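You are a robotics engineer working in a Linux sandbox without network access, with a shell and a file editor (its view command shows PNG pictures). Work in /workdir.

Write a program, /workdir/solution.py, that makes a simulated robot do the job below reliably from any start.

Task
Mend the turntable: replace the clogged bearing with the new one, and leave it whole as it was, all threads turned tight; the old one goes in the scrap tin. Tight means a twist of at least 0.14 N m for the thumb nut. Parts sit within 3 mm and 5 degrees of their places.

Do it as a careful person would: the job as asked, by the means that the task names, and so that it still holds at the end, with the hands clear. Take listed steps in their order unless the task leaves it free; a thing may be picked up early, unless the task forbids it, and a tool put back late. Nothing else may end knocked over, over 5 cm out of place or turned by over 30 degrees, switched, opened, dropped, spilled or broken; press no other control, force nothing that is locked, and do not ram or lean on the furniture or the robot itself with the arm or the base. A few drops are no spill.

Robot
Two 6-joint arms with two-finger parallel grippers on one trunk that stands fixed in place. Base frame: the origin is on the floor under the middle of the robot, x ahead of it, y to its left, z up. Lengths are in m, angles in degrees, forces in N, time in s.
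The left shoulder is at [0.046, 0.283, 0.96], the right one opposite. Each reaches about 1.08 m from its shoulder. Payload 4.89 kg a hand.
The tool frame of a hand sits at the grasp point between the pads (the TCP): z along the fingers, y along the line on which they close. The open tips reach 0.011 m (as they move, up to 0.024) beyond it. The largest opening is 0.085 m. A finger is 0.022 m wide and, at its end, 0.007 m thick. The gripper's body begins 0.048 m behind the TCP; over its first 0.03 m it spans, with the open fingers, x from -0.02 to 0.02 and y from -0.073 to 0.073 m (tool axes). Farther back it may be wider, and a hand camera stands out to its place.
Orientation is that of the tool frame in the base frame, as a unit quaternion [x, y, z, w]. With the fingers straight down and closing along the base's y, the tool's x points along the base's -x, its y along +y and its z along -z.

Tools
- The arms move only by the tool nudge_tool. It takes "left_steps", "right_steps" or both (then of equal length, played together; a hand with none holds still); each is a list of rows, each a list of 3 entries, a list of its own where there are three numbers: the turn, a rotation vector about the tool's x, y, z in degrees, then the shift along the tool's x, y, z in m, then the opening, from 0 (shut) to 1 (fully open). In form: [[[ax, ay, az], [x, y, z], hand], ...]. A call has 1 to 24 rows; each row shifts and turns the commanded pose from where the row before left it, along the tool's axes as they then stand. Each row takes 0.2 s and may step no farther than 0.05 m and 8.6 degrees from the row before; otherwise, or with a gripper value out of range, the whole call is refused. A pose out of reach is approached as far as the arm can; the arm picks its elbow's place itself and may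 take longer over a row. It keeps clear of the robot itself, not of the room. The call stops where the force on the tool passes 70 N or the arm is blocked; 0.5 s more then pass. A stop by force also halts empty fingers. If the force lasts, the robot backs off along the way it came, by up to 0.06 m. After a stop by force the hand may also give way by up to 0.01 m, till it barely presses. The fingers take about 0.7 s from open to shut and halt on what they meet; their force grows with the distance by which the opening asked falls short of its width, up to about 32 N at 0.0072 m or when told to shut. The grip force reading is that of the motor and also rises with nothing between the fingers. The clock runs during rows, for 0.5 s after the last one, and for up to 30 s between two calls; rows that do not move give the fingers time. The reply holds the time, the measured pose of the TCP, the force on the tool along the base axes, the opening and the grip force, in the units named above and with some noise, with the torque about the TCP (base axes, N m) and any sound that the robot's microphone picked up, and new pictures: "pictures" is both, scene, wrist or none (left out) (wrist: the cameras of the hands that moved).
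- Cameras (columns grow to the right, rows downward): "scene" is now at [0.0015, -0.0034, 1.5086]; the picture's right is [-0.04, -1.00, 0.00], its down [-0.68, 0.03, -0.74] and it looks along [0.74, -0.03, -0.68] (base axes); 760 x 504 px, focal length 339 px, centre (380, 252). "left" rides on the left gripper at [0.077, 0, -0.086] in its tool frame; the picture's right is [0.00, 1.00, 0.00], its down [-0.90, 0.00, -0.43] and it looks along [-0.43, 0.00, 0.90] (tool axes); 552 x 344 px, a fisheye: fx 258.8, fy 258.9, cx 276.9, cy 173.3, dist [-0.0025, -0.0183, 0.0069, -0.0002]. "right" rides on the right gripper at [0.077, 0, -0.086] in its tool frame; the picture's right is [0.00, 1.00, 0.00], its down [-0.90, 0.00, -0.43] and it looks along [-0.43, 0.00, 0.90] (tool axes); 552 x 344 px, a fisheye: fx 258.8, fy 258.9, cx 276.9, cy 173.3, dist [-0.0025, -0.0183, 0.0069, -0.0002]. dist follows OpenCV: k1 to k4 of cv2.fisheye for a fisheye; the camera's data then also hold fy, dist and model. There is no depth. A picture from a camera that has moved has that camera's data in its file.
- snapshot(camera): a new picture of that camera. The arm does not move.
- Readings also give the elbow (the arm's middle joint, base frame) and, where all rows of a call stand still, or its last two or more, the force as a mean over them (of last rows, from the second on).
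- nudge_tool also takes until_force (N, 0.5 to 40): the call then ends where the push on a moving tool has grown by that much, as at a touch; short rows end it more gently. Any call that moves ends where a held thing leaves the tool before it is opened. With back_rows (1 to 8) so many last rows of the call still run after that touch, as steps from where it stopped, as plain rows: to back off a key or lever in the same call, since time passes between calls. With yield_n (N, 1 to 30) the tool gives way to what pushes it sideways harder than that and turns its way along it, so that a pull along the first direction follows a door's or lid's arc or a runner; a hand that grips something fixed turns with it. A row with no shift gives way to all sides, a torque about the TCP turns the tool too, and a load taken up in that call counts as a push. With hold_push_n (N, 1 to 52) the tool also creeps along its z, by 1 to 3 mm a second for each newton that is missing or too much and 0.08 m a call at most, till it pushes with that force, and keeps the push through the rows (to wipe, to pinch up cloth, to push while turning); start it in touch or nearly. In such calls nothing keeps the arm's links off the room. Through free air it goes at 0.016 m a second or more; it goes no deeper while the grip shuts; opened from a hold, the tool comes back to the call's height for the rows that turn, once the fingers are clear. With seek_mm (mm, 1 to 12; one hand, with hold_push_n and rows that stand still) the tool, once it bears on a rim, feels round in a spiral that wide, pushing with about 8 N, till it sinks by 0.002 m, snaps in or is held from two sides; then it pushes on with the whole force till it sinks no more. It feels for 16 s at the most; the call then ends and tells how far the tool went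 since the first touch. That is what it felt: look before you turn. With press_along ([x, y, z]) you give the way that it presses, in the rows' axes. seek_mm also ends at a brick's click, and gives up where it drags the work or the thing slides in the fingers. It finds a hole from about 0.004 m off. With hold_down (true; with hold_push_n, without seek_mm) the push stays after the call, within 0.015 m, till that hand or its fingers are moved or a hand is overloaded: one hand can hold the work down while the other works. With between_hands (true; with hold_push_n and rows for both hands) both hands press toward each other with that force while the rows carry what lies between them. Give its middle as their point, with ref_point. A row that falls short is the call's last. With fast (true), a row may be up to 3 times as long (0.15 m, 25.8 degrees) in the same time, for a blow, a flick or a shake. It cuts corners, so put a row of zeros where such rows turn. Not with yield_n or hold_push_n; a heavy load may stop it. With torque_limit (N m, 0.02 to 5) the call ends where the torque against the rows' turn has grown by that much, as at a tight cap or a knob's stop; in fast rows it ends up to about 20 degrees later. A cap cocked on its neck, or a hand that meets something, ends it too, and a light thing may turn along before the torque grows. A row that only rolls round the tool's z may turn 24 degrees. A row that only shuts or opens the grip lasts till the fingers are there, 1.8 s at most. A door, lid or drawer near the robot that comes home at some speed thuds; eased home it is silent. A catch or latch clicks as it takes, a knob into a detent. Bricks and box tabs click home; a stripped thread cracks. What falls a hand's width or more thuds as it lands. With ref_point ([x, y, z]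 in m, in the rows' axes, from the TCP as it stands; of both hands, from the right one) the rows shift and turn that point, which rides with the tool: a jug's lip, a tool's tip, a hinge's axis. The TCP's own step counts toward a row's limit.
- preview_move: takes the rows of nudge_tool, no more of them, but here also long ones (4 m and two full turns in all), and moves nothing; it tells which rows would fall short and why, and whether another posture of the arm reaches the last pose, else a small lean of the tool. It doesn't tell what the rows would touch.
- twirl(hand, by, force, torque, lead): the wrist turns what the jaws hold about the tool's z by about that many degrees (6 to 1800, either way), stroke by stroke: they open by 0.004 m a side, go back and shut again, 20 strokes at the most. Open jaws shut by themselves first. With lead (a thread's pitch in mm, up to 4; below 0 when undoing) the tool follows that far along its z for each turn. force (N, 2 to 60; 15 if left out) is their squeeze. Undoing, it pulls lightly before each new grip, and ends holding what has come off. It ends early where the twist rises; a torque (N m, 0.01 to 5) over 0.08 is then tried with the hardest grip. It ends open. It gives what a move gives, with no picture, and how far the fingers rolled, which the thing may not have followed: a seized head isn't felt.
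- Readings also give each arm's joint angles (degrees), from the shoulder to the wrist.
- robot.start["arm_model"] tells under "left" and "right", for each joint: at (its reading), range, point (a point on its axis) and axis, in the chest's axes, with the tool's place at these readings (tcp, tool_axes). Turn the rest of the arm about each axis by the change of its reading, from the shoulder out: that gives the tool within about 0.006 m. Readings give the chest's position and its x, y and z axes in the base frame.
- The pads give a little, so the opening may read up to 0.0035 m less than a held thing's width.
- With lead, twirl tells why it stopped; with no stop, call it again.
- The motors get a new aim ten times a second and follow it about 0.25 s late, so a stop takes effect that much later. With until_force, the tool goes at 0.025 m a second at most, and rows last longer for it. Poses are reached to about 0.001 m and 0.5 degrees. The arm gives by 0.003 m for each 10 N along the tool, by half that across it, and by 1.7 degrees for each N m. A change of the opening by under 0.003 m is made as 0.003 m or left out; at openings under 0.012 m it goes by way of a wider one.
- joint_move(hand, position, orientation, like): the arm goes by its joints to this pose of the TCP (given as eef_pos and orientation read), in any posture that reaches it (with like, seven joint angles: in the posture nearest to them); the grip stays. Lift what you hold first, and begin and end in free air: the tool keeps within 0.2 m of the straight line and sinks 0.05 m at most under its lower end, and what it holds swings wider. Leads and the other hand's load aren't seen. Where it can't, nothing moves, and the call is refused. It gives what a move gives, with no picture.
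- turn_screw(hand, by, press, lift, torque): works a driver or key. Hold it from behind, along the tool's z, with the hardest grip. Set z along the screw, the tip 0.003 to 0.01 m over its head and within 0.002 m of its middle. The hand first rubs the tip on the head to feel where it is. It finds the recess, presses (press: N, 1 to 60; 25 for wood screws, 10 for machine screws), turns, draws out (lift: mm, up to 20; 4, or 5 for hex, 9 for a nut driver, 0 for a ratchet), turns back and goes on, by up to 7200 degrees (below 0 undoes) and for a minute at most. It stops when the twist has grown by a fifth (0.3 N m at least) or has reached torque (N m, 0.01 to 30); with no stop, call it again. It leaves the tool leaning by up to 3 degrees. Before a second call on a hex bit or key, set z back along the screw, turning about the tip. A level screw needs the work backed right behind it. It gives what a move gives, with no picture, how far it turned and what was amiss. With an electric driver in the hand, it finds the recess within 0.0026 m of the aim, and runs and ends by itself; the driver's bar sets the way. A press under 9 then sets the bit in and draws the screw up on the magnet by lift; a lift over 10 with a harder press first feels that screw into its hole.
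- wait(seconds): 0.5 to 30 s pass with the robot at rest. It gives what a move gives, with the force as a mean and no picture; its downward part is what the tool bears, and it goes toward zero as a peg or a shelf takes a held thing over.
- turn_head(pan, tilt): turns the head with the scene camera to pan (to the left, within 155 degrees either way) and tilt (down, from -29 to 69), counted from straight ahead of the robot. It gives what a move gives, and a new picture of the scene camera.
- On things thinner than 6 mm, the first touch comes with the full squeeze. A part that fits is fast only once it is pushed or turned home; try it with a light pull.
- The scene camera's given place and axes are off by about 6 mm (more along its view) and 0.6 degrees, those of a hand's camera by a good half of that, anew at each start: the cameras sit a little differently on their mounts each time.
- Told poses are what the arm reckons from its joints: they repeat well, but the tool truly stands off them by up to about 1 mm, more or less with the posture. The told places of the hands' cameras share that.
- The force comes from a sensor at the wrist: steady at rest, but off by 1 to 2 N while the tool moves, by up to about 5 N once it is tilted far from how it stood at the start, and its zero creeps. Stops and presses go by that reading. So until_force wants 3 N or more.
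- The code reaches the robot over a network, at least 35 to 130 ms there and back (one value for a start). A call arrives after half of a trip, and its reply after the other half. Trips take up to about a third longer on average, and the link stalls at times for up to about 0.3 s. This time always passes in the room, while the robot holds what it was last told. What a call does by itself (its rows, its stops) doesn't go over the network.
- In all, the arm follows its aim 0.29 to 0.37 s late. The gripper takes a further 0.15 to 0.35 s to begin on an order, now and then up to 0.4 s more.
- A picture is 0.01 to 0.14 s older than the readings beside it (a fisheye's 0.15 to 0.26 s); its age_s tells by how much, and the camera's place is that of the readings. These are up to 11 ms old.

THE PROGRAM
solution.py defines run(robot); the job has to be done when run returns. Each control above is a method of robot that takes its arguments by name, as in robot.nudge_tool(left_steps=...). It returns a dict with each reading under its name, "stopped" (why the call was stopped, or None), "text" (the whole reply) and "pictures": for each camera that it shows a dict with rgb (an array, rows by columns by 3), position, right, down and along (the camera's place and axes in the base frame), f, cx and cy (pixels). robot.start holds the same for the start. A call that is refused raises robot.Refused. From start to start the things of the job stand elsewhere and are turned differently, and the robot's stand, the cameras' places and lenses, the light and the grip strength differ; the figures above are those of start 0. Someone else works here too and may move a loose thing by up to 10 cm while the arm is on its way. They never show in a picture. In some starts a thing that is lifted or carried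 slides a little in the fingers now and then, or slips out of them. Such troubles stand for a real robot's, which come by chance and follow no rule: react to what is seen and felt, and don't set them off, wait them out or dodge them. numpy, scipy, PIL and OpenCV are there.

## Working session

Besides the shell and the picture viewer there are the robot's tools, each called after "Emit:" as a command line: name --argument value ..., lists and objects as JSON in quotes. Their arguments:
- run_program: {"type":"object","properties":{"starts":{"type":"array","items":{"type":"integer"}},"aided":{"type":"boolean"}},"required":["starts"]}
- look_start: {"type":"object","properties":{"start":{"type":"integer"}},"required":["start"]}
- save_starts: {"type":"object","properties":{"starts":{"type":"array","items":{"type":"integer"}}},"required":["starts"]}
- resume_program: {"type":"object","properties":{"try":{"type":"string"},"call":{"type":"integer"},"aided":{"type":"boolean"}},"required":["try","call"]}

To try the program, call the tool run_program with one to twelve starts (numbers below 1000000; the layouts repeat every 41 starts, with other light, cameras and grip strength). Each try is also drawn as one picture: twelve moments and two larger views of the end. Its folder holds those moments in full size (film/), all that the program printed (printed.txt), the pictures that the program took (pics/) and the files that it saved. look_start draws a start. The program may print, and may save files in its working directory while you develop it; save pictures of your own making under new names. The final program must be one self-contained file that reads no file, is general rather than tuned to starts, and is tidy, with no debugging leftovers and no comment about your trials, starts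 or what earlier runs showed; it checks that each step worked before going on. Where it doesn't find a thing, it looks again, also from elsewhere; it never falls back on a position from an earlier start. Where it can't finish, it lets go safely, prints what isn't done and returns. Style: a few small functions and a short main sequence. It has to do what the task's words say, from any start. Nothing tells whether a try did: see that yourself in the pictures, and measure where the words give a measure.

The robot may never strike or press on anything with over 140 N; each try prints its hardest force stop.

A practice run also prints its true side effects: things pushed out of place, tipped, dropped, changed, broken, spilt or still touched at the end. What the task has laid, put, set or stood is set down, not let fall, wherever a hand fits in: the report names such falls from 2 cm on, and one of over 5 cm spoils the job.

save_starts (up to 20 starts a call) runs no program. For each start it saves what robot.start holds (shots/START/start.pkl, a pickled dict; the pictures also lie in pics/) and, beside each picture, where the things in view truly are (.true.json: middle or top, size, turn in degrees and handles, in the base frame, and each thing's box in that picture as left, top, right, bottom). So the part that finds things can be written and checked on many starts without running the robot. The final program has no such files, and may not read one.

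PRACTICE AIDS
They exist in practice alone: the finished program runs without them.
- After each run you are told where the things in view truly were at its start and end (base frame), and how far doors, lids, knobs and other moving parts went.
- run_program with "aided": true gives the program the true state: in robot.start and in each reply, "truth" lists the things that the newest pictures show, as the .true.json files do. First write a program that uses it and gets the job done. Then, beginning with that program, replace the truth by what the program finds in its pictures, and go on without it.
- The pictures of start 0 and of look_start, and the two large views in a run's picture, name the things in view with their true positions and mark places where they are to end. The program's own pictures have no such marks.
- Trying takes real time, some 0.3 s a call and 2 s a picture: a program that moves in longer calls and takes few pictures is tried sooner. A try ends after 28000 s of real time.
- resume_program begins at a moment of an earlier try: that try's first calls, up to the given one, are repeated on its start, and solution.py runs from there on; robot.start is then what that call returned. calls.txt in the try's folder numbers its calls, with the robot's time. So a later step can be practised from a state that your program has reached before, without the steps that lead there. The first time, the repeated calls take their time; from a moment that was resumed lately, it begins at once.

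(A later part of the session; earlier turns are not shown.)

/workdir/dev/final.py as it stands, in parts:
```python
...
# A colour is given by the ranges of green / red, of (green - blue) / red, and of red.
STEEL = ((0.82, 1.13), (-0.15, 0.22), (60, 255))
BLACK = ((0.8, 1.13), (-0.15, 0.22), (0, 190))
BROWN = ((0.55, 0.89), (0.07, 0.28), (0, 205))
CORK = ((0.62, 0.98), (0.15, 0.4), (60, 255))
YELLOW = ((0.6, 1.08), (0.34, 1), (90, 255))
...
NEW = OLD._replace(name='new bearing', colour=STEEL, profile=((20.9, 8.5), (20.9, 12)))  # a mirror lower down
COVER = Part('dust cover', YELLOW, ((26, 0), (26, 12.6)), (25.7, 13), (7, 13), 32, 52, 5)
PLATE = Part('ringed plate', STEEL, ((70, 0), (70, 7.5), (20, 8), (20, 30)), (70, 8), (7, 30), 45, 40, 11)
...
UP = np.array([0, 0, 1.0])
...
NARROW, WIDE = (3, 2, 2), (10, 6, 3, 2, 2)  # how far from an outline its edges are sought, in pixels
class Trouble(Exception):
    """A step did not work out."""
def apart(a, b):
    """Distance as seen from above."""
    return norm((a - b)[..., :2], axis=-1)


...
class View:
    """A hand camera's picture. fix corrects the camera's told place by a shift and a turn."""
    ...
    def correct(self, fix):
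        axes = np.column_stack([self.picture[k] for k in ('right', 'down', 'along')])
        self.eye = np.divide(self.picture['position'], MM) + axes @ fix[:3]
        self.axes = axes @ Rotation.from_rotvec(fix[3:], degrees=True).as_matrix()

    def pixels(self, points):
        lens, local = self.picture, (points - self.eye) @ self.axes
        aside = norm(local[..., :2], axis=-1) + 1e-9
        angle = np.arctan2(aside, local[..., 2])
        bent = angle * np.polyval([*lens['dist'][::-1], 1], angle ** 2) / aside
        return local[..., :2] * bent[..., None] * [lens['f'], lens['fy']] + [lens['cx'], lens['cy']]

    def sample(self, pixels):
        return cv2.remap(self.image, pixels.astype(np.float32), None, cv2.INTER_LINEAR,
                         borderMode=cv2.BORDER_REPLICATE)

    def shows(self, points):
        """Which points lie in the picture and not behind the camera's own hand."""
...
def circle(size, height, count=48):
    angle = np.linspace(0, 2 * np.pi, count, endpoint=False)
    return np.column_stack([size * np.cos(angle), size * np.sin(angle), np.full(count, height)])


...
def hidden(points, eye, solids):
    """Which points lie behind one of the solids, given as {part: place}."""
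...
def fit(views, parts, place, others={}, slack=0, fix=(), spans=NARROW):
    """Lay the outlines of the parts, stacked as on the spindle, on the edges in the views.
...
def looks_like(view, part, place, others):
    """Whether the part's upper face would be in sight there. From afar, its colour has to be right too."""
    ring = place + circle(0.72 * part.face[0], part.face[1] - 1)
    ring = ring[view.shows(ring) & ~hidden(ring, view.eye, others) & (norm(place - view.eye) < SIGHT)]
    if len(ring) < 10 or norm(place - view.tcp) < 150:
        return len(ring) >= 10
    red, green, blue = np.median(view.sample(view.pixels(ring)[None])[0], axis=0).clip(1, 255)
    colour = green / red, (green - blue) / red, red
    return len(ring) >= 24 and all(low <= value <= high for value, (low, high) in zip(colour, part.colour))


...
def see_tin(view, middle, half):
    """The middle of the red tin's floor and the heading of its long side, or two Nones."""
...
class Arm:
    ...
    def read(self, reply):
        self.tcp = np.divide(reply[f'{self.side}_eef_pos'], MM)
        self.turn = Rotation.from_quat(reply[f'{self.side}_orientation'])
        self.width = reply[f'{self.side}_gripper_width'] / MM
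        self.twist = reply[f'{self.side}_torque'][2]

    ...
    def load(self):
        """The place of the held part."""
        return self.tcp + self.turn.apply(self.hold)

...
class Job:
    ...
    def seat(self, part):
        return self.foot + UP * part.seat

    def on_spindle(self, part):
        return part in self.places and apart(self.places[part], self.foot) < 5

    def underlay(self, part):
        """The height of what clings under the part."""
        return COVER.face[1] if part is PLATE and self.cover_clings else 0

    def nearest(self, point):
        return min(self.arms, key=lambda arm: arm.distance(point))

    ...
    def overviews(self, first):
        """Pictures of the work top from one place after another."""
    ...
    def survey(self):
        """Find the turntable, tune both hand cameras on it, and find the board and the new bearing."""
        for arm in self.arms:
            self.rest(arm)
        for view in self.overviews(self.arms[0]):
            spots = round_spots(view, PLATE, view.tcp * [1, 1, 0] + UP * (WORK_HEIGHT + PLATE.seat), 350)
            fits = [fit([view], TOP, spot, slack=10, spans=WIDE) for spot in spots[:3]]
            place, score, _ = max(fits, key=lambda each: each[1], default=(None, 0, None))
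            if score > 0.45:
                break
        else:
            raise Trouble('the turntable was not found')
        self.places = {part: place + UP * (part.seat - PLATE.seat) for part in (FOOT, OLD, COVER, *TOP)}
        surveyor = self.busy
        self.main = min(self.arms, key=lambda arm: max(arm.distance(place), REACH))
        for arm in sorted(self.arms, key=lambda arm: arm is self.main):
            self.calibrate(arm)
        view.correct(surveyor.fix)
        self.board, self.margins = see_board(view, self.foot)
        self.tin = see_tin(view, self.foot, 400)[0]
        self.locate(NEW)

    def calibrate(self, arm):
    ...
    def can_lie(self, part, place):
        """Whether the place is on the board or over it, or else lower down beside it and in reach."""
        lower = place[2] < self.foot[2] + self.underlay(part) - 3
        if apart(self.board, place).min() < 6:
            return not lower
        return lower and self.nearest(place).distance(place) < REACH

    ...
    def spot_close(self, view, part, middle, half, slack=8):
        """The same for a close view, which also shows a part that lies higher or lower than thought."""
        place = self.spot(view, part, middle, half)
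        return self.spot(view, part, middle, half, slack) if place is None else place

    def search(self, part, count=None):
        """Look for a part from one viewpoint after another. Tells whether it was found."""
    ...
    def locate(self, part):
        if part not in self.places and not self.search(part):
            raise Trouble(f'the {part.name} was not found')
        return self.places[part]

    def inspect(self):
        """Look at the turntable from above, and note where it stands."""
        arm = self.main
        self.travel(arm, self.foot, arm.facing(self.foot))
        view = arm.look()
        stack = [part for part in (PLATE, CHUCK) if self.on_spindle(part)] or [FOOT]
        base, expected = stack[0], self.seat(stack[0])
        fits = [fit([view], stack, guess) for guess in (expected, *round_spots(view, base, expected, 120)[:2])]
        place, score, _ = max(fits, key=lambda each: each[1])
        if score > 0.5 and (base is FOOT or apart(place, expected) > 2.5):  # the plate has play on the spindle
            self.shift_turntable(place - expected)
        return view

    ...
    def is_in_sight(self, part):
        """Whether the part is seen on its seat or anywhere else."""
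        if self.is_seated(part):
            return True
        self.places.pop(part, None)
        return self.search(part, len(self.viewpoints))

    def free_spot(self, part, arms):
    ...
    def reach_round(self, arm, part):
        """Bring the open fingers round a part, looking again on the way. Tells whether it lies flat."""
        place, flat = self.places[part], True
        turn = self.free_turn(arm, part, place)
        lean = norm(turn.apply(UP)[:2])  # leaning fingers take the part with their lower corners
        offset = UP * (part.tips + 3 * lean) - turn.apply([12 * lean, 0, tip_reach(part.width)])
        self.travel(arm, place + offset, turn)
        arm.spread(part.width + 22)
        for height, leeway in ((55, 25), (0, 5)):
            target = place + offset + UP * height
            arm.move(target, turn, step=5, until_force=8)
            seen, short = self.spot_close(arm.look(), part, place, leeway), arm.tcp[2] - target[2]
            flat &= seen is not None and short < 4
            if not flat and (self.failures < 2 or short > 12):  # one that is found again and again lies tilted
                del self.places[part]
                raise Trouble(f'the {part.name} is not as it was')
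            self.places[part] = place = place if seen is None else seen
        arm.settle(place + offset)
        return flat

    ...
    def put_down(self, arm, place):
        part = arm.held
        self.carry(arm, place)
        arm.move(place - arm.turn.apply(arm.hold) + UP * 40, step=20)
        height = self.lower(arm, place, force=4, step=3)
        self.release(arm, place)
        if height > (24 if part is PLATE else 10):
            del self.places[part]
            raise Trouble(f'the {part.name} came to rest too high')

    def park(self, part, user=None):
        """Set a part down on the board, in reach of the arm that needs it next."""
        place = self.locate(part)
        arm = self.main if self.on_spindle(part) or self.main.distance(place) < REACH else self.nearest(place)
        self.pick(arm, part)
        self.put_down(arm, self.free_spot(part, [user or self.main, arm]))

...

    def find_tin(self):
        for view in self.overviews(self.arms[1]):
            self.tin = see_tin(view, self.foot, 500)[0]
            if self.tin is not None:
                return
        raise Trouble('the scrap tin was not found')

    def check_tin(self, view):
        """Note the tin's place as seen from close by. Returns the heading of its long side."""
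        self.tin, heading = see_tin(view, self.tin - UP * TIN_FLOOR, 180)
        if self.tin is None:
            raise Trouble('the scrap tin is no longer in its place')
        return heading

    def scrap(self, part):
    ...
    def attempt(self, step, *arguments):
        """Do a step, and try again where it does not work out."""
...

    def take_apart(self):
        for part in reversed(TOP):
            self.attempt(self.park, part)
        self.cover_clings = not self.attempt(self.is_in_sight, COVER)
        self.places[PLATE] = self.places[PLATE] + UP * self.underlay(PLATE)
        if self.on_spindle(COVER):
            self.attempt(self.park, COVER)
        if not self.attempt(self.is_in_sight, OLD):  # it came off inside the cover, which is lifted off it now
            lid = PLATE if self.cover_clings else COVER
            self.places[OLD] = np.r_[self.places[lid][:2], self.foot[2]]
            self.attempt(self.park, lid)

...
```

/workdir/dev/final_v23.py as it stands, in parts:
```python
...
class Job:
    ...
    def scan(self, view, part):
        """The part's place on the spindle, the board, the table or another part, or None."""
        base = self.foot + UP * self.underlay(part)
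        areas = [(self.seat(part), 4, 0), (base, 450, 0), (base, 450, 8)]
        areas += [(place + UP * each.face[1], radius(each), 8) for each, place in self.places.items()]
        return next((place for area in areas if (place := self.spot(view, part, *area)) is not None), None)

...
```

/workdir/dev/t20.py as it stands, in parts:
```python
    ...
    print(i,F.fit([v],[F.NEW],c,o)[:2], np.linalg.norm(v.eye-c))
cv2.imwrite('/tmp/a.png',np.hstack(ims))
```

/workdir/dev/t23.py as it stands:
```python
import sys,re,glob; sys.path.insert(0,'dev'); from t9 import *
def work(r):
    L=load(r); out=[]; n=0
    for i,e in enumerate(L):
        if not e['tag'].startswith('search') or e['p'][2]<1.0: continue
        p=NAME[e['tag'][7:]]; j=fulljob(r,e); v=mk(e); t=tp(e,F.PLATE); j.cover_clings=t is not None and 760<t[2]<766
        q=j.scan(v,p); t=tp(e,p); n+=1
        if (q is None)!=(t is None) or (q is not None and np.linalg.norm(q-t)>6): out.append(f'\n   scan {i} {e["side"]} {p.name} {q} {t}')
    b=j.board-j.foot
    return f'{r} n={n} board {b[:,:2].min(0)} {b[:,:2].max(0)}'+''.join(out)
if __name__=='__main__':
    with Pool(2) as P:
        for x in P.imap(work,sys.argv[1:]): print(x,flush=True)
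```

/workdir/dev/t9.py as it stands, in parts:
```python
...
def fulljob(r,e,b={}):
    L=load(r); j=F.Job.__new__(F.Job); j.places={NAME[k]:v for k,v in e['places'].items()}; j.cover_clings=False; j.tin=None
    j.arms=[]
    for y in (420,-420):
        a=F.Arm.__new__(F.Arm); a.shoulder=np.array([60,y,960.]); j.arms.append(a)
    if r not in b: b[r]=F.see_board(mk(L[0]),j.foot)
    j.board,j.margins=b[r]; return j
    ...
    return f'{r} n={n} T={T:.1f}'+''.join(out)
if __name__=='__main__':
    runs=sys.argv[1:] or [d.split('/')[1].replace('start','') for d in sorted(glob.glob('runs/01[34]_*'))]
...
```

```bash
cd /workdir && cat > dev/t27.py <<'E'
import sys,json,glob; sys.path.insert(0,'dev'); from t9 import *
from PIL import Image
CAM=np.column_stack([[0,1,0],[-0.903,0,-0.43],[-0.43,0,0.903]])
def pic(f,fix,w=85):
    d=json.load(open(f.replace('.png','.json'))); d['rgb']=np.array(Image.open(f).convert('RGB'))
    R=Rotation.from_matrix(np.column_stack([d[k] for k in('right','down','along')])@CAM.T)
    return F.View(d,fix,np.array(d['position'])*1e3-R.apply([77,0,-86]),R,w)
if __name__=='__main__':
    L=load('029_29'); e=[x for x in L if x['tag']=='search dust cover'][0]; j=fulljob('029_29',e); print({k.name:v for k,v in j.places.items()})
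    ims=[]
    for n in (216,221,225,230,234,238):
        v=pic(f'runs/028_start29/pics/{n}_right.png',e['fix'],51 if n==216 else 85); print(n,v.tcp,j.scan(v,F.COVER) if v.tcp[2]>1000 else '')
        if n==216:
            o={k:x for k,x in j.places.items() if k is not F.COVER}
            print(j.spot_close(v,F.COVER,j.seat(F.COVER),3,slack=2),F.fit([v],[F.COVER],j.seat(F.COVER),o)[:2],F.fit([v],[F.COVER],j.seat(F.COVER),o,2,spans=F.WIDE[1:])[:2])
        ims.append(v.picture['rgb'][::-1,::-1,::-1])
    cv2.imwrite('/tmp/a.png',np.vstack([np.hstack(ims[:3]),np.hstack(ims[3:])]))
E
python dev/t27.py
```

```text
{'foot': array([864.26, -49.83, 749.29]), 'clogged bearing': array([864.26, -49.83, 779.29]), 'new bearing': array([885.19, 230.96, 749.29]), 'thumb nut': array([ 744.59, -101.43,  749.29]), 'cork chuck': array([ 792.59, -173.43,  749.29]), 'ringed plate': array([764.59,  90.57, 749.29])}
216 [864.43 -49.43 889.39] 
[861.93 -49.87 781.29] (array([861.93, -49.87, 781.29]), np.float64(0.5676087898632082)) (array([859.7 , -51.26, 780.13]), np.float64(0.6623229209156264))
221 [864.18 -50.19 861.46] 
225 [864.17 -50.34 889.48] 
230 [ 749.57 -148.   1019.78] None
234 [ 700.71 -377.7  1021.18] None
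238 [ 700.37  -42.97 1019.24] None
```

View /tmp/a.png

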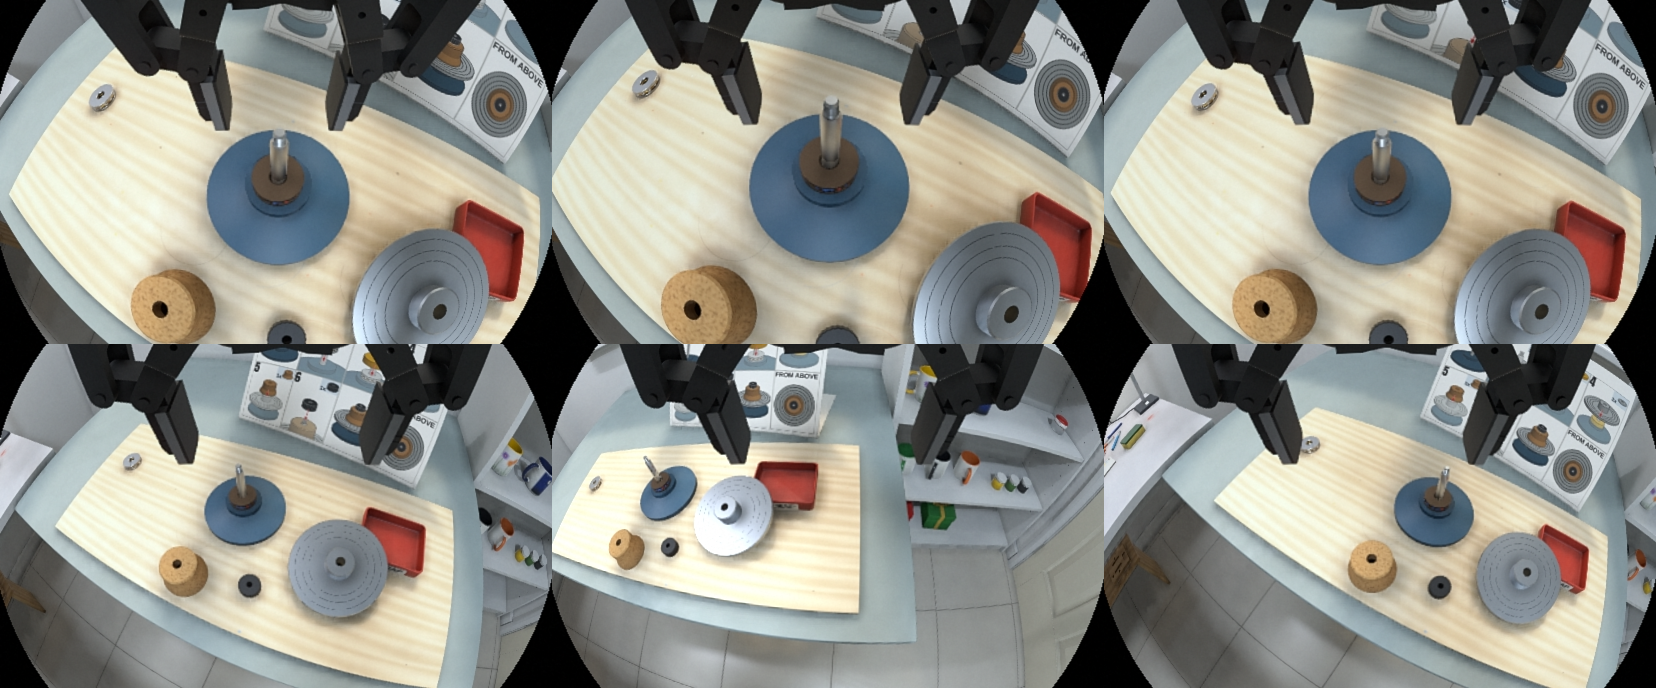

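```bash
cd /workdir && cat > dev/t28.py <<'E'
import sys,re,glob; sys.path.insert(0,'dev'); from t9 import *
def work(r):
    L=load(r); out=[]
    for i,e in enumerate(L):
        if not e['tag'].startswith('inspect'): continue
        j=job(e); v=mk(e); tf=j.foot
        on={p:tp(e,p) for p in (F.OLD,F.NEW,F.COVER,F.PLATE,F.CHUCK,F.NUT) if tp(e,p) is not None and F.apart(tp(e,p),tf)<5 and abs(tp(e,p)[2]-tf[2]-p.seat)<3}
        top=max(on,key=lambda p:p.seat,default=None)
        nxt={None:(F.OLD,F.NEW,F.COVER),F.OLD:(F.COVER,),F.NEW:(F.COVER,F.PLATE),F.COVER:(F.PLATE,),F.PLATE:(F.CHUCK,),F.CHUCK:(F.NUT,),F.NUT:()}[top]
        for p in (*([top] if top else []),*nxt):
            o={k:j.seat(k) for k in (F.FOOT,*on) if k is not p}; place=j.seat(p)
            q,s,_=F.fit([v],[p],place,o); q2,s2,_=F.fit([v],[p],place,o,2,spans=F.WIDE[1:])
            s=max(s*(F.apart(q,place)<3),s2*(F.apart(q2,place)<3))
            ring=place+F.circle(0.72*p.face[0],p.face[1]-1); ring=ring[v.shows(ring)&~F.hidden(ring,v.eye,o)]
            R,G,B=np.median(v.sample(v.pixels(ring)[None])[0],axis=0).clip(1,255); c=(G/R,(G-B)/R,R)
            out.append((p.name,p is top,r,i,s,len(ring),*c,all(a<=x<=b for x,(a,b) in zip(c,p.colour)),np.linalg.norm(place-v.tcp)))
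    return out
if __name__=='__main__':
    G={}
    with Pool(2) as P:
        for x in P.imap(work,sys.argv[1:]):
            for y in x: G.setdefault(y[:2],[]).append(y)
    for k,l in sorted(G.items()):
        a=np.array([y[4:] for y in l],float); print(k,len(a),'min',a.min(0),'max',a.max(0),'colour ok',a[:,5].sum())
        for y in l:
            if y[1] and not y[9]: print('    ',y[2:4],np.array(y[4:]))
E
time python dev/t28.py $(ls runs/02[1379]_*/log.pkl runs/01[57]_*/log.pkl | sed 's/runs.//; s/start//; s/.log.pkl//')
```

```text
('clogged bearing', False) 60 min [  0.    40.     1.1   -0.36  64.79   0.   108.82] max [  0.37  41.     1.42  -0.04 120.27   0.   146.83] colour ok 0.0
('clogged bearing', True) 94 min [  0.79  40.     0.67   0.13  82.25   1.   108.95] max [  0.98  41.     0.84   0.24 167.05   1.   146.97] colour ok 94.0
('cork chuck', False) 97 min [  0.1   48.     0.85  -0.05 121.13   0.    86.31] max [  0.36  48.     1.06   0.09 253.88   0.    95.05] colour ok 0.0
('cork chuck', True) 52 min [  0.9   48.     0.67   0.23 169.68   1.    86.38] max [  1.    48.     0.86   0.29 254.4    1.    87.25] colour ok 52.0
('dust cover', False) 208 min [  0.    41.     0.67  -0.38  66.39   0.   106.82] max [  0.66  43.     1.46   0.21 245.79   0.   144.97] colour ok 0.0
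('dust cover', True) 24 min [  0.91  42.     0.74   0.46 189.96   1.   107.07] max [  1.    42.     0.89   0.59 254.73   1.   108.61] colour ok 24.0
('new bearing', False) 60 min [  0.    40.     1.1   -0.36  64.79   0.   108.82] max [  0.34  41.     1.42  -0.04 120.27   1.   146.83] colour ok 2.0
('new bearing', True) 54 min [  0.67  40.     0.84  -0.06 107.12   1.   109.35] max [  0.96  41.     1.05   0.12 247.52   1.   132.66] colour ok 54.0
('ringed plate', False) 78 min [ 0.21 46.    0.91 -0.29 80.54  0.   94.07] max [  0.31  48.     1.3    0.09 181.62   1.   117.66] colour ok 39.0
('ringed plate', True) 97 min [  0.78  46.     0.84  -0.07 120.74   1.    94.31] max [  0.97  48.     1.07   0.1  226.94   1.   103.05] colour ok 97.0
('thumb nut', False) 52 min [  0.25  48.     0.67   0.16 138.86   0.    45.78] max [  0.52  48.     0.84   0.3  253.68   1.    46.65] colour ok 1.0
('thumb nut', True) 52 min [ 0.84 48.    0.82 -0.09 44.6   1.   45.66] max [  0.98  48.     1.05   0.11 133.19   1.    47.34] colour ok 52.0
real	0m27.433s
user	0m49.555s
sys	0m3.396s
```

```bash
cd /workdir && cat > dev/t29.py <<'E'
import sys,re,glob; sys.path.insert(0,'dev'); from t9 import *
def work(r):
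    L=load(r); out=[]
    for i,e in enumerate(L):
        if 'foot' not in e['places'] or i<15: continue
        j=job(e); v=mk(e); T={p:tp(e,p) for p in (F.OLD,F.NEW,F.COVER,F.PLATE,F.CHUCK,F.NUT) if tp(e,p) is not None}
        for p,place in T.items():
            o={k:x for k,x in {**T,F.FOOT:j.foot}.items() if k is not p}
            ring=place+F.circle(0.72*p.face[0],p.face[1]-1); ring=ring[v.shows(ring)&~F.hidden(ring,v.eye,o)]
            d=np.linalg.norm(place-v.tcp)
            if len(ring)<30 or np.linalg.norm(place-v.eye)>560 or (d>150 and v.tcp[2]<1000): continue
            R,G,B=np.median(v.sample(v.pixels(ring)[None])[0],axis=0).clip(1,255); c=(G/R,(G-B)/R,R)
            out.append((p.name,'far' if d>150 else 'near',r,i,*c,all(a<=x<=b for x,(a,b) in zip(c,p.colour))))
    return out
if __name__=='__main__':
    G={}
    with Pool(2) as P:
        for x in P.imap(work,sys.argv[1:]):
            for y in x: G.setdefault(y[:2],[]).append(y)
    for k,l in sorted(G.items()):
        a=np.array([y[4:] for y in l],float); print(k,len(a),'min',a.min(0)[:3],'max',a.max(0)[:3],'bad',len(a)-a[:,3].sum(),NAME[k[0]].colour,[y[2:4] for y in l if not y[-1]][:5])
E
time python dev/t29.py $(ls runs/02[1379]_*/log.pkl runs/01[57]_*/log.pkl | sed 's/runs.//; s/start//; s/.log.pkl//')
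```

```text
('clogged bearing', 'far') 193 min [ 0.66  0.11 75.05] max [  0.88   0.24 164.94] bad 0.0 ((0.55, 0.89), (0.07, 0.28), (0, 205)) []
('clogged bearing', 'near') 416 min [ 0.66  0.1  52.95] max [  0.85   0.24 166.84] bad 0.0 ((0.55, 0.89), (0.07, 0.28), (0, 205)) []
('cork chuck', 'far') 326 min [  0.65   0.22 105.51] max [  0.99   0.31 254.55] bad 4.0 ((0.62, 0.98), (0.15, 0.4), (60, 255)) [('017_52', 26), ('023_98', 50), ('023_98', 52), ('023_99', 51)]
('cork chuck', 'near') 693 min [  0.64   0.21 100.75] max [  1.     0.31 254.72] bad 2.0 ((0.62, 0.98), (0.15, 0.4), (60, 255)) [('023_98', 34), ('023_98', 35)]
('dust cover', 'far') 7 min [  0.81   0.43 207.18] max [  0.94   0.54 254.92] bad 0.0 ((0.6, 1.08), (0.34, 1), (90, 255)) []
('dust cover', 'near') 118 min [  0.7    0.41 140.25] max [  0.92   0.62 254.72] bad 0.0 ((0.6, 1.08), (0.34, 1), (90, 255)) []
('new bearing', 'far') 186 min [  0.86  -0.06 106.06] max [  1.04   0.1  254.94] bad 0.0 ((0.82, 1.13), (-0.15, 0.22), (60, 255)) []
('new bearing', 'near') 306 min [ 0.84 -0.09 93.34] max [  1.06   0.1  254.79] bad 0.0 ((0.82, 1.13), (-0.15, 0.22), (60, 255)) []
('ringed plate', 'far') 316 min [  0.79  -0.08 118.54] max [  1.09   0.11 254.69] bad 1.0 ((0.82, 1.13), (-0.15, 0.22), (60, 255)) [('017_54', 15)]
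('ringed plate', 'near') 924 min [ 0.81 -0.1  93.4 ] max [  1.09   0.12 252.69] bad 2.0 ((0.82, 1.13), (-0.15, 0.22), (60, 255)) [('017_54', 16), ('017_54', 54)]
('thumb nut', 'far') 330 min [ 0.8  -0.08 55.61] max [  1.05   0.13 139.63] bad 2.0 ((0.8, 1.13), (-0.15, 0.22), (0, 190)) [('017_54', 27), ('017_54', 48)]
('thumb nut', 'near') 735 min [ 0.77 -0.12 29.53] max [  1.09   0.12 143.6 ] bad 4.0 ((0.8, 1.13), (-0.15, 0.22), (0, 190)) [('017_54', 58), ('017_54', 59), ('017_54', 60), ('017_54', 61)]
real	0m10.714s
user	0m19.381s
sys	0m1.229s
```

```bash
cd /workdir && python - <<'E'
s=open('dev/final.py').read()
def rep(a,b):
    global s
    assert s.count(a)==1,a
    s=s.replace(a,b)
rep("STEEL = ((0.82, 1.13), (-0.15, 0.22), (60, 255))","STEEL = ((0.76, 1.15), (-0.17, 0.18), (60, 255))")
rep("BLACK = ((0.8, 1.13), (-0.15, 0.22), (0, 190))","BLACK = ((0.74, 1.15), (-0.17, 0.18), (0, 190))")
rep("BROWN = ((0.55, 0.89), (0.07, 0.28), (0, 205))","BROWN = ((0.55, 0.91), (0.07, 0.28), (0, 205))")
rep("CORK = ((0.62, 0.98), (0.15, 0.4), (60, 255))","CORK = ((0.58, 1.03), (0.15, 0.38), (60, 255))")
rep('''    """Whether the part's upper face would be in sight there. From afar, its colour has to be right too."""
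''','''    """Whether the part's upper face is in sight there, in its colour where the outline alone may mislead."""
''')
rep("""    if len(ring) < 10 or norm(place - view.tcp) < 150:
""","""    if len(ring) < 10 or (norm(place - view.tcp) < 150 and part is not COVER):
""")
rep("""        return self.search(part, len(self.viewpoints))
""","""        return self.search(part, None if self.failures else len(self.viewpoints))
""")
rep("""        self.cover_clings = not self.attempt(self.is_in_sight, COVER)
        self.places[PLATE] = self.places[PLATE] + UP * self.underlay(PLATE)
        if self.on_spindle(COVER):
            self.attempt(self.park, COVER)
""","""        self.attempt(self.uncover)
        self.places[PLATE] = self.places[PLATE] + UP * self.underlay(PLATE)
""")
rep("""    def take_apart(self):
""",'''    def uncover(self):
        """Take the dust cover off the spindle, unless it came off clinging to the plate."""
        self.cover_clings = not self.is_in_sight(COVER)
        if self.on_spindle(COVER):
            self.park(COVER)

    def take_apart(self):
''')
open('dev/final.py','w').write(s)
E
python dev/t27.py | head -3 | cut -c1-120; python dev/t23.py $(ls runs/02[1379]_*/log.pkl runs/017_*/log.pkl | sed 's/runs.//; s/start//; s/.log.pkl//') | grep -B1 scan | cut -c1-110; cp dev/final.py solution.py; md5sum solution.py
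```

```text
{'foot': array([864.26, -49.83, 749.29]), 'clogged bearing': array([864.26, -49.83, 779.29]), 'new bearing': array([885.
216 [864.43 -49.43 889.39] 
None (array([861.93, -49.87, 781.29]), np.float64(0.5676087898632082)) (array([859.7 , -51.26, 780.13]), np.float64(0.66
029_29 n=9 board [-179.6  -371.73] [148.4  364.27]
   scan 15 right new bearing None [887. 230. 750.]
   scan 16 right new bearing None [887. 230. 750.]
c47d9233e15250c640dc073eec3be667  solution.py
```

View /workdir/runs/028_start26/film.png

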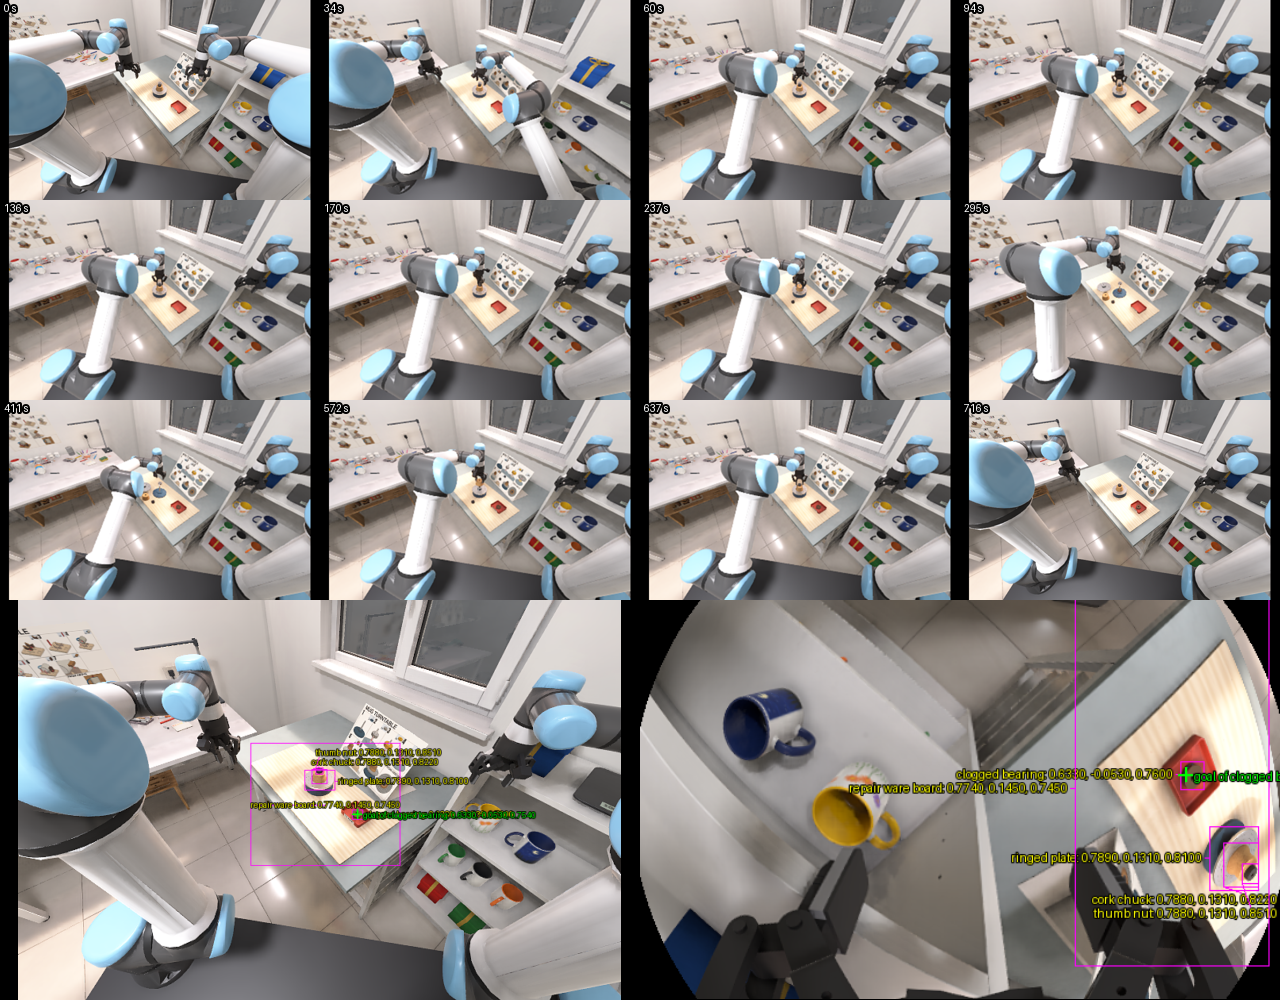

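Emit:
run_program --starts '[31,32,33,34,35,36,37,38,39,40]'

```text
start 31: the program ran to its end; ended at 709 s after 452 calls; force stops 0; side effects: none; picture: runs/030_start31/film.png
truly, at the start (base frame, m): new bearing middle [0.872, 0.209, 0.756], turned 158.0 degrees; ringed plate middle [0.815, 0.0, 0.81], turned -90.0 degrees; cork chuck middle [0.815, 0.0, 0.822], turned -90.0 degrees; thumb nut middle [0.815, 0.0, 0.851], turned -90.0 degrees; scrap tin top [0.835, -0.24, 0.754], turned -90.0 degrees; scrap tin middle [0.835, -0.24, 0.762], turned -90.0 degrees; turntable foot middle [0.815, 0.0, 0.802], turned -90.0 degrees
truly, at the end (base frame, m): ringed plate middle [0.815, 0.0, 0.81], turned -90.0 degrees; cork chuck middle [0.815, 0.0, 0.822], turned -90.0 degrees; thumb nut middle [0.815, 0.0, 0.851], turned 156.0 degrees; clogged bearing middle [0.835, -0.24, 0.76], turned -120.0 degrees; scrap tin top [0.835, -0.24, 0.754], turned -90.0 degrees; scrap tin middle [0.835, -0.24, 0.762], turned -90.0 degrees
Trouble: the new bearing slipped out of the fingers.
The turntable is mended.

start 32: the program ran to its end; ended at 760 s after 465 calls; force stops 0; side effects: none; picture: runs/030_start32/film.png
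truly, at the start (base frame, m): new bearing middle [0.885, 0.18, 0.756], turned -133.0 degrees; ringed plate middle [0.865, 0.05, 0.81], turned -90.0 degrees; cork chuck middle [0.865, 0.05, 0.822], turned -90.0 degrees; thumb nut middle [0.865, 0.05, 0.851], turned -90.0 degrees; scrap tin top [0.885, -0.19, 0.754], turned -90.0 degrees
truly, at the end (base frame, m): ringed plate middle [0.866, 0.051, 0.81], turned -90.0 degrees; cork chuck middle [0.867, 0.051, 0.822], turned -90.0 degrees; thumb nut middle [0.866, 0.05, 0.851], turned 152.0 degrees; clogged bearing middle [0.884, -0.189, 0.76], turned -160.0 degrees; scrap tin top [0.885, -0.19, 0.754], turned -90.0 degrees
The turntable is mended.

start 33: the program ran to its end; ended at 684 s after 451 calls; force stops 0; side effects: none; picture: runs/030_start33/film.png
truly, at the start (base frame, m): new bearing middle [0.922, 0.297, 0.756], turned 48.0 degrees; ringed plate middle [0.865, 0.05, 0.81], turned -90.0 degrees; cork chuck middle [0.865, 0.05, 0.822], turned -90.0 degrees; thumb nut middle [0.865, 0.05, 0.851], turned -90.0 degrees; scrap tin top [0.885, -0.19, 0.754], turned -90.0 degrees; scrap tin middle [0.885, -0.19, 0.762], turned -90.0 degrees; turntable foot middle [0.865, 0.05, 0.802], turned -90.0 degrees; repair ware board middle [0.845, 0.05, 0.745], turned -90.0 degrees
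truly, at the end (base frame, m): ringed plate middle [0.864, 0.051, 0.81], turned -90.0 degrees; cork chuck middle [0.864, 0.05, 0.822], turned -90.0 degrees; thumb nut middle [0.865, 0.051, 0.851], turned 148.0 degrees; clogged bearing middle [0.884, -0.188, 0.76], turned -160.0 degrees; scrap tin top [0.885, -0.19, 0.754], turned -90.0 degrees
The turntable is mended.

start 34: the program ran to its end; ended at 748 s after 462 calls; force stops 0; side effects: none; picture: runs/030_start34/film.png
truly, at the start (base frame, m): new bearing middle [0.921, 0.278, 0.756], turned -47.0 degrees; ringed plate middle [0.865, 0.05, 0.81], turned -90.0 degrees; cork chuck middle [0.865, 0.05, 0.822], turned -90.0 degrees; thumb nut middle [0.865, 0.05, 0.851], turned -90.0 degrees; scrap tin top [0.885, -0.19, 0.754], turned -90.0 degrees; scrap tin middle [0.885, -0.19, 0.762], turned -90.0 degrees
truly, at the end (base frame, m): ringed plate middle [0.865, 0.05, 0.81], turned -90.0 degrees; cork chuck middle [0.864, 0.05, 0.822], turned -91.0 degrees; thumb nut middle [0.865, 0.05, 0.851], turned 151.0 degrees; clogged bearing middle [0.884, -0.189, 0.76], turned -160.0 degrees; scrap tin top [0.885, -0.19, 0.754], turned -90.0 degrees
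The turntable is mended.

start 35: the program ran to its end; ended at 790 s after 484 calls; force stops 0; side effects: none; picture: runs/030_start35/film.png
truly, at the start (base frame, m): new bearing middle [0.934, 0.159, 0.756], turned -119.0 degrees; ringed plate middle [0.865, -0.05, 0.81], turned -90.0 degrees; cork chuck middle [0.865, -0.05, 0.822], turned -90.0 degrees; thumb nut middle [0.865, -0.05, 0.851], turned -90.0 degrees; scrap tin top [0.885, -0.29, 0.754], turned -90.0 degrees
truly, at the end (base frame, m): new bearing middle [0.865, -0.051, 0.786], turned -138.0 degrees; ringed plate middle [0.865, -0.049, 0.81], turned -90.0 degrees; cork chuck middle [0.865, -0.051, 0.822], turned -90.0 degrees; thumb nut middle [0.865, -0.05, 0.851], turned 158.0 degrees; clogged bearing middle [0.884, -0.29, 0.76], turned -114.0 degrees; scrap tin top [0.885, -0.29, 0.754], turned -90.0 degrees; scrap tin middle [0.885, -0.29, 0.762], turned -90.0 degrees
Trouble: the new bearing is not as it was.
The turntable is mended.

start 36: the program ran to its end; ended at 765 s after 479 calls; force stops 0; side effects: none; picture: runs/030_start36/film.png
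truly, at the start (base frame, m): new bearing middle [0.866, 0.195, 0.756], turned 93.0 degrees; ringed plate middle [0.865, 0.05, 0.81], turned -90.0 degrees; cork chuck middle [0.865, 0.05, 0.822], turned -90.0 degrees; thumb nut middle [0.865, 0.05, 0.851], turned -90.0 degrees; scrap tin top [0.885, -0.19, 0.754], turned -90.0 degrees
truly, at the end (base frame, m): ringed plate middle [0.865, 0.05, 0.81], turned -90.0 degrees; cork chuck middle [0.865, 0.05, 0.822], turned -90.0 degrees; thumb nut middle [0.865, 0.05, 0.851], turned 152.0 degrees; clogged bearing middle [0.884, -0.19, 0.76], turned -132.0 degrees; scrap tin top [0.885, -0.19, 0.754], turned -90.0 degrees
The turntable is mended.

start 37: the program ran to its end; ended at 784 s after 468 calls; force stops 0; side effects: none; picture: runs/030_start37/film.png
truly, at the start (base frame, m): new bearing middle [0.918, 0.162, 0.756], turned -173.0 degrees; ringed plate middle [0.865, 0.05, 0.81], turned -90.0 degrees; cork chuck middle [0.865, 0.05, 0.822], turned -90.0 degrees; thumb nut middle [0.865, 0.05, 0.851], turned -90.0 degrees; scrap tin top [0.885, -0.19, 0.754], turned -90.0 degrees; scrap tin middle [0.885, -0.19, 0.762], turned -90.0 degrees
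truly, at the end (base frame, m): ringed plate middle [0.865, 0.05, 0.81], turned -90.0 degrees; cork chuck middle [0.865, 0.05, 0.822], turned -90.0 degrees; thumb nut middle [0.865, 0.05, 0.851], turned 152.0 degrees; clogged bearing middle [0.884, -0.189, 0.76], turned -160.0 degrees; scrap tin top [0.885, -0.19, 0.754], turned -90.0 degrees
The turntable is mended.

start 38: the program ran to its end; ended at 705 s after 451 calls; force stops 0; side effects: none; picture: runs/030_start38/film.png
truly, at the start (base frame, m): new bearing middle [0.828, 0.102, 0.756], turned 38.0 degrees; ringed plate middle [0.865, -0.05, 0.81], turned -90.0 degrees; cork chuck middle [0.865, -0.05, 0.822], turned -90.0 degrees; thumb nut middle [0.865, -0.05, 0.851], turned -90.0 degrees; scrap tin top [0.885, -0.29, 0.754], turned -90.0 degrees; scrap tin middle [0.885, -0.29, 0.762], turned -90.0 degrees
truly, at the end (base frame, m): new bearing middle [0.866, -0.05, 0.786], turned 21.0 degrees; dust cover middle [0.865, -0.05, 0.788], turned -90.0 degrees; ringed plate middle [0.812, -0.212, 0.781], turned -101.0 degrees; cork chuck middle [0.726, -0.026, 0.769], turned -84.0 degrees; thumb nut middle [0.749, -0.111, 0.757], turned 1.0 degrees; clogged bearing middle [0.885, -0.291, 0.76], turned -115.0 degrees; scrap tin top [0.886, -0.291, 0.754], turned -90.0 degrees; scrap tin middle [0.886, -0.291, 0.762], turned -90.0 degrees
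Trouble: the ringed plate is not as it was.
Trouble: the ringed plate is not as it was.
Trouble: the ringed plate is not as it was.
Trouble: the ringed plate is not as it was.
Trouble: the ringed plate is not as it was.
Trouble: the ringed plate is not as it was.
Trouble: the ringed plate is not as it was.
Given up: the ringed plate is not as it was. Not done: building the turntable up with the new bearing.

start 39: the program ran to its end; ended at 719 s after 464 calls; force stops 0; side effects: none; picture: runs/030_start39/film.png
truly, at the start (base frame, m): new bearing middle [0.878, 0.24, 0.756], turned -48.0 degrees; ringed plate middle [0.815, 0.0, 0.81], turned -90.0 degrees; cork chuck middle [0.815, 0.0, 0.822], turned -90.0 degrees; thumb nut middle [0.815, 0.0, 0.851], turned -90.0 degrees; scrap tin top [0.835, -0.24, 0.754], turned -90.0 degrees; scrap tin middle [0.835, -0.24, 0.762], turned -90.0 degrees; turntable foot middle [0.815, 0.0, 0.802], turned -90.0 degrees; repair ware board middle [0.795, 0.0, 0.745], turned -90.0 degrees
truly, at the end (base frame, m): ringed plate middle [0.814, 0.0, 0.81], turned -92.0 degrees; cork chuck middle [0.815, 0.0, 0.822], turned -96.0 degrees; thumb nut middle [0.815, 0.0, 0.851], turned 154.0 degrees; clogged bearing middle [0.834, -0.24, 0.76], turned -119.0 degrees; scrap tin top [0.835, -0.24, 0.754], turned -90.0 degrees; scrap tin middle [0.835, -0.24, 0.762], turned -90.0 degrees
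The turntable is mended.

start 40: the program ran to its end; ended at 704 s after 437 calls; force stops 0; side effects: none; picture: runs/030_start40/film.png
truly, at the start (base frame, m): new bearing middle [0.812, 0.198, 0.756], turned 28.0 degrees; ringed plate middle [0.815, -0.05, 0.81], turned -90.0 degrees; cork chuck middle [0.815, -0.05, 0.822], turned -90.0 degrees; thumb nut middle [0.815, -0.05, 0.851], turned -90.0 degrees; scrap tin top [0.835, -0.29, 0.754], turned -90.0 degrees; turntable foot middle [0.815, -0.05, 0.802], turned -90.0 degrees; repair ware board middle [0.795, -0.05, 0.745], turned -90.0 degrees
truly, at the end (base frame, m): ringed plate middle [0.815, -0.05, 0.81], turned -90.0 degrees; cork chuck middle [0.815, -0.05, 0.822], turned -90.0 degrees; thumb nut middle [0.815, -0.05, 0.851], turned 160.0 degrees; clogged bearing middle [0.834, -0.29, 0.76], turned -116.0 degrees; scrap tin top [0.835, -0.29, 0.754], turned -90.0 degrees; scrap tin middle [0.835, -0.29, 0.762], turned -90.0 degrees
The turntable is mended.
```

```bash
cd /workdir && ls runs/030_start38/pics | grep png | tr '\n' ' '; python - <<'E'
import cv2,glob,numpy as np
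f=sorted(glob.glob('/workdir/runs/030_start38/pics/*.png'))
ims=[cv2.imread(x)[::-1,::-1] for x in (f[3],f[-3],f[-2],f[-1])]
cv2.imwrite('/tmp/a.png',np.vstack([np.hstack(ims[:2]),np.hstack(ims[2:])]))
E
```

```text
000_left.png 000_right.png 000_scene.png 007_left.png 012_left.png 016_left.png 021_left.png 024_left.png 028_left.png 032_left.png 035_left.png 043_right.png 047_right.png 052_right.png 055_right.png 059_right.png 062_right.png 066_right.png 072_right.png 078_right.png 082_right.png 172_right.png 185_right.png 188_right.png 195_right.png 208_right.png 211_right.png 218_right.png 230_right.png 236_right.png 239_right.png 245_right.png 256_right.png 261_right.png 266_right.png 269_right.png 276_right.png 281_right.png 292_right.png 295_right.png 302_left.png 305_left.png 311_left.png 326_right.png 329_right.png 335_right.png 341_right.png 351_right.png 357_right.png 360_right.png 366_right.png 371_right.png 381_right.png 386_right.png 391_right.png 395_right.png 401_right.png 406_right.png 410_right.png 414_right.png 420_right.png 423_right.png 428_right.png 432_right.png 438_right.png 441_right.png 446_right.png 450_right.png 455_right.png 459_right.png 464_right.png 468_right.png 472_right.png 477_right.png 481_right.png 486_right.png 490_right.png 495_right.png 498_right.png 
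```

View /tmp/a.png

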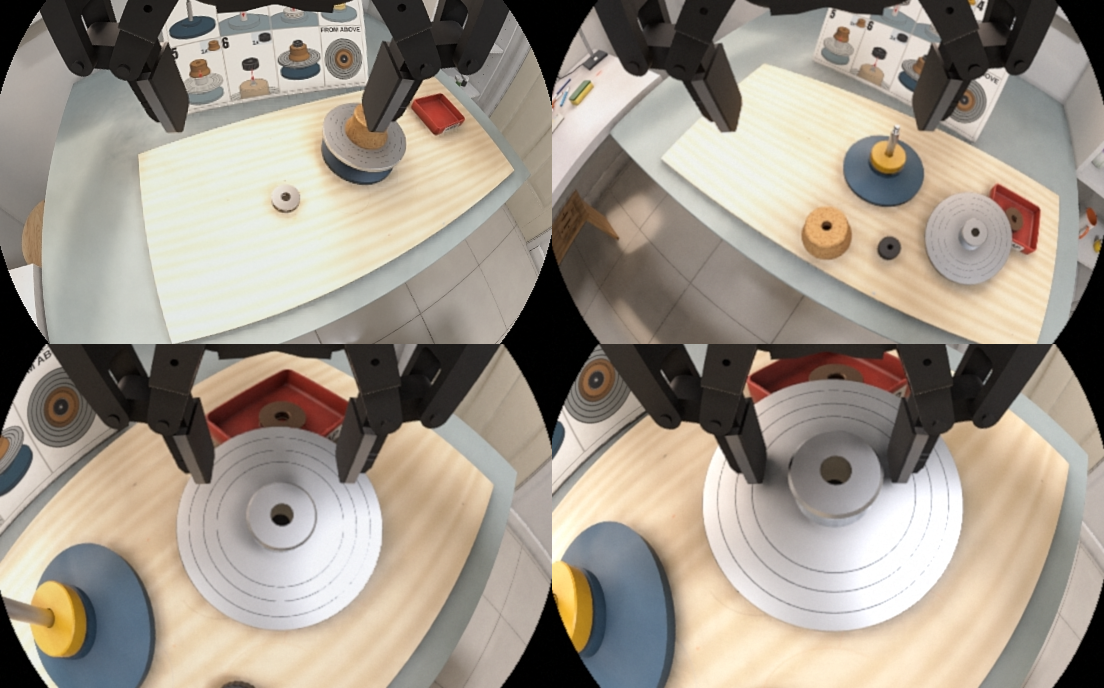

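```bash
cd /workdir && cat > dev/t30.py <<'E'
import sys; sys.path.insert(0,'dev'); from t27 import *
for r in ('030_start38','028_start29','030_start35','028_start23'):
    v=pic(sorted(glob.glob(f'runs/{r}/pics/*.png'))[3],np.zeros(6)); print(r,F.see_tin(v,np.array([865,-50,750.]),400))
for n in (395,401,406,410,414,420,423,428,432,438,441,446,450,455,459,464,468,472,477,481,486,490,495,498):
    print(n,pic(f'runs/030_start38/pics/{n}_right.png',np.zeros(6)).tcp,end=' | ')
E
python dev/t30.py; echo; tail -12 runs/030_start38/calls.txt | cut -c1-200
```

```text
030_start38 (None, None)
028_start29 (None, None)
030_start35 (None, None)
028_start23 (None, None)
395 [ 749.53 -148.69 1020.04] | 401 [ 819.97 -216.07  839.72] | 406 [865.87 -49.46 891.33] | 410 [ 702.67 -380.37 1019.68] | 414 [ 700.93  -42.66 1020.31] | 420 [ 822.6  -216.87  840.27] | 423 [ 822.6  -216.61  798.04] | 428 [866.8  -50.18 891.15] | 432 [ 699.33  -43.65 1020.08] | 438 [ 822.89 -217.49  839.28] | 441 [ 822.25 -216.35  798.18] | 446 [866.13 -49.79 890.53] | 450 [ 750.08 -148.63 1020.89] | 455 [ 819.72 -214.45  838.74] | 459 [ 818.85 -215.46  797.26] | 464 [865.8  -49.9  891.81] | 468 [ 700.53 -379.07 1019.57] | 472 [ 700.12  -43.52 1020.52] | 477 [ 822.34 -217.17  839.55] | 481 [ 822.85 -217.23  798.29] | 486 [866.88 -50.41 890.94] | 490 [ 699.33  -42.93 1020.78] | 495 [ 822.05 -216.43  840.69] | 498 [ 822.05 -216.65  797.92] | 
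440 682.5 s snapshot
441 686.3 s nudge_tool
442 687.6 s nudge_tool
443 691.8 s nudge_tool
444 692.7 s nudge_tool
445 692.8 s snapshot
446 697.1 s nudge_tool
447 698.0 s nudge_tool
448 698.1 s snapshot
449 700.6 s nudge_tool
450 702.0 s nudge_tool
451 705.1 s nudge_tool
```

```bash
cd /workdir && cp dev/final.py dev/final_v30.py && python - <<'E'
s=open('dev/final.py').read()
def rep(a,b):
    global s
    assert s.count(a)==1,a
    s=s.replace(a,b)
rep('''and find the board and the new bearing."""''','''and find the board, the tin and the new bearing."""''')
rep("""        self.tin = see_tin(view, self.foot, 400)[0]
        self.locate(NEW)
""","""        self.locate_tin()
        self.locate(NEW)
""")
a=s.index("    def find_tin(self"); b=s.index("    def check_tin(self")
s=s[:a]+s[b:]
rep("""    def inspect(self):
""","""    def locate_tin(self):
        if self.tin is None:
            places = (see_tin(view, self.foot, 400)[0] for view in self.overviews(self.busy))
            self.tin = next((place for place in places if place is not None and self.on_board(place)), None)
        if self.tin is None:
            raise Trouble('the scrap tin was not found')
        return self.tin

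    def inspect(self):
""")
rep("""        if self.tin is None:
            self.find_tin()
        arm = self.nearest(self.tin)
""","""        arm = self.nearest(self.locate_tin())
""")
rep("        if apart(self.board, place).min() < 6:\n","        if self.on_board(place):\n")
rep("""    def underlay(self, part):
""","""    def on_board(self, place):
        return apart(self.board, place).min() < 6

    def underlay(self, part):
""")
rep("short > 12","short > 24")
rep("(24 if part is PLATE else 10)","(19 if part is PLATE else 10)")
open('dev/final.py','w').write(s)
import cv2,numpy as np
a=cv2.imread('runs/029_start26/pics/000_scene.png'); b=cv2.imread('runs/029_start26/pics/000_right.png')
cv2.imwrite('/tmp/a.png',np.hstack([a,np.pad(b,((0,160),(0,0),(0,0)))]))
E
python - <<'E'
import pickle
L=pickle.load(open('/workdir/runs/029_start26/log.pkl','rb')); seen={}
for e in L: seen.update(e['truth'])
for k,t in seen.items():
    if 'leaflet' in k or 'bearing' not in k and k.split()[-1] not in('plate','chuck','nut','tin','foot','board','cover'): print(t)
E
```

```text
{'name': 'turntable leaflet', 'centre': [0.959, -0.131, 0.873], 'size': [0.42, 0.193, 0.265], 'yaw': -145.0, 'tilt': 0, 'foot_top_z': [0.74, 1.005]}
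```

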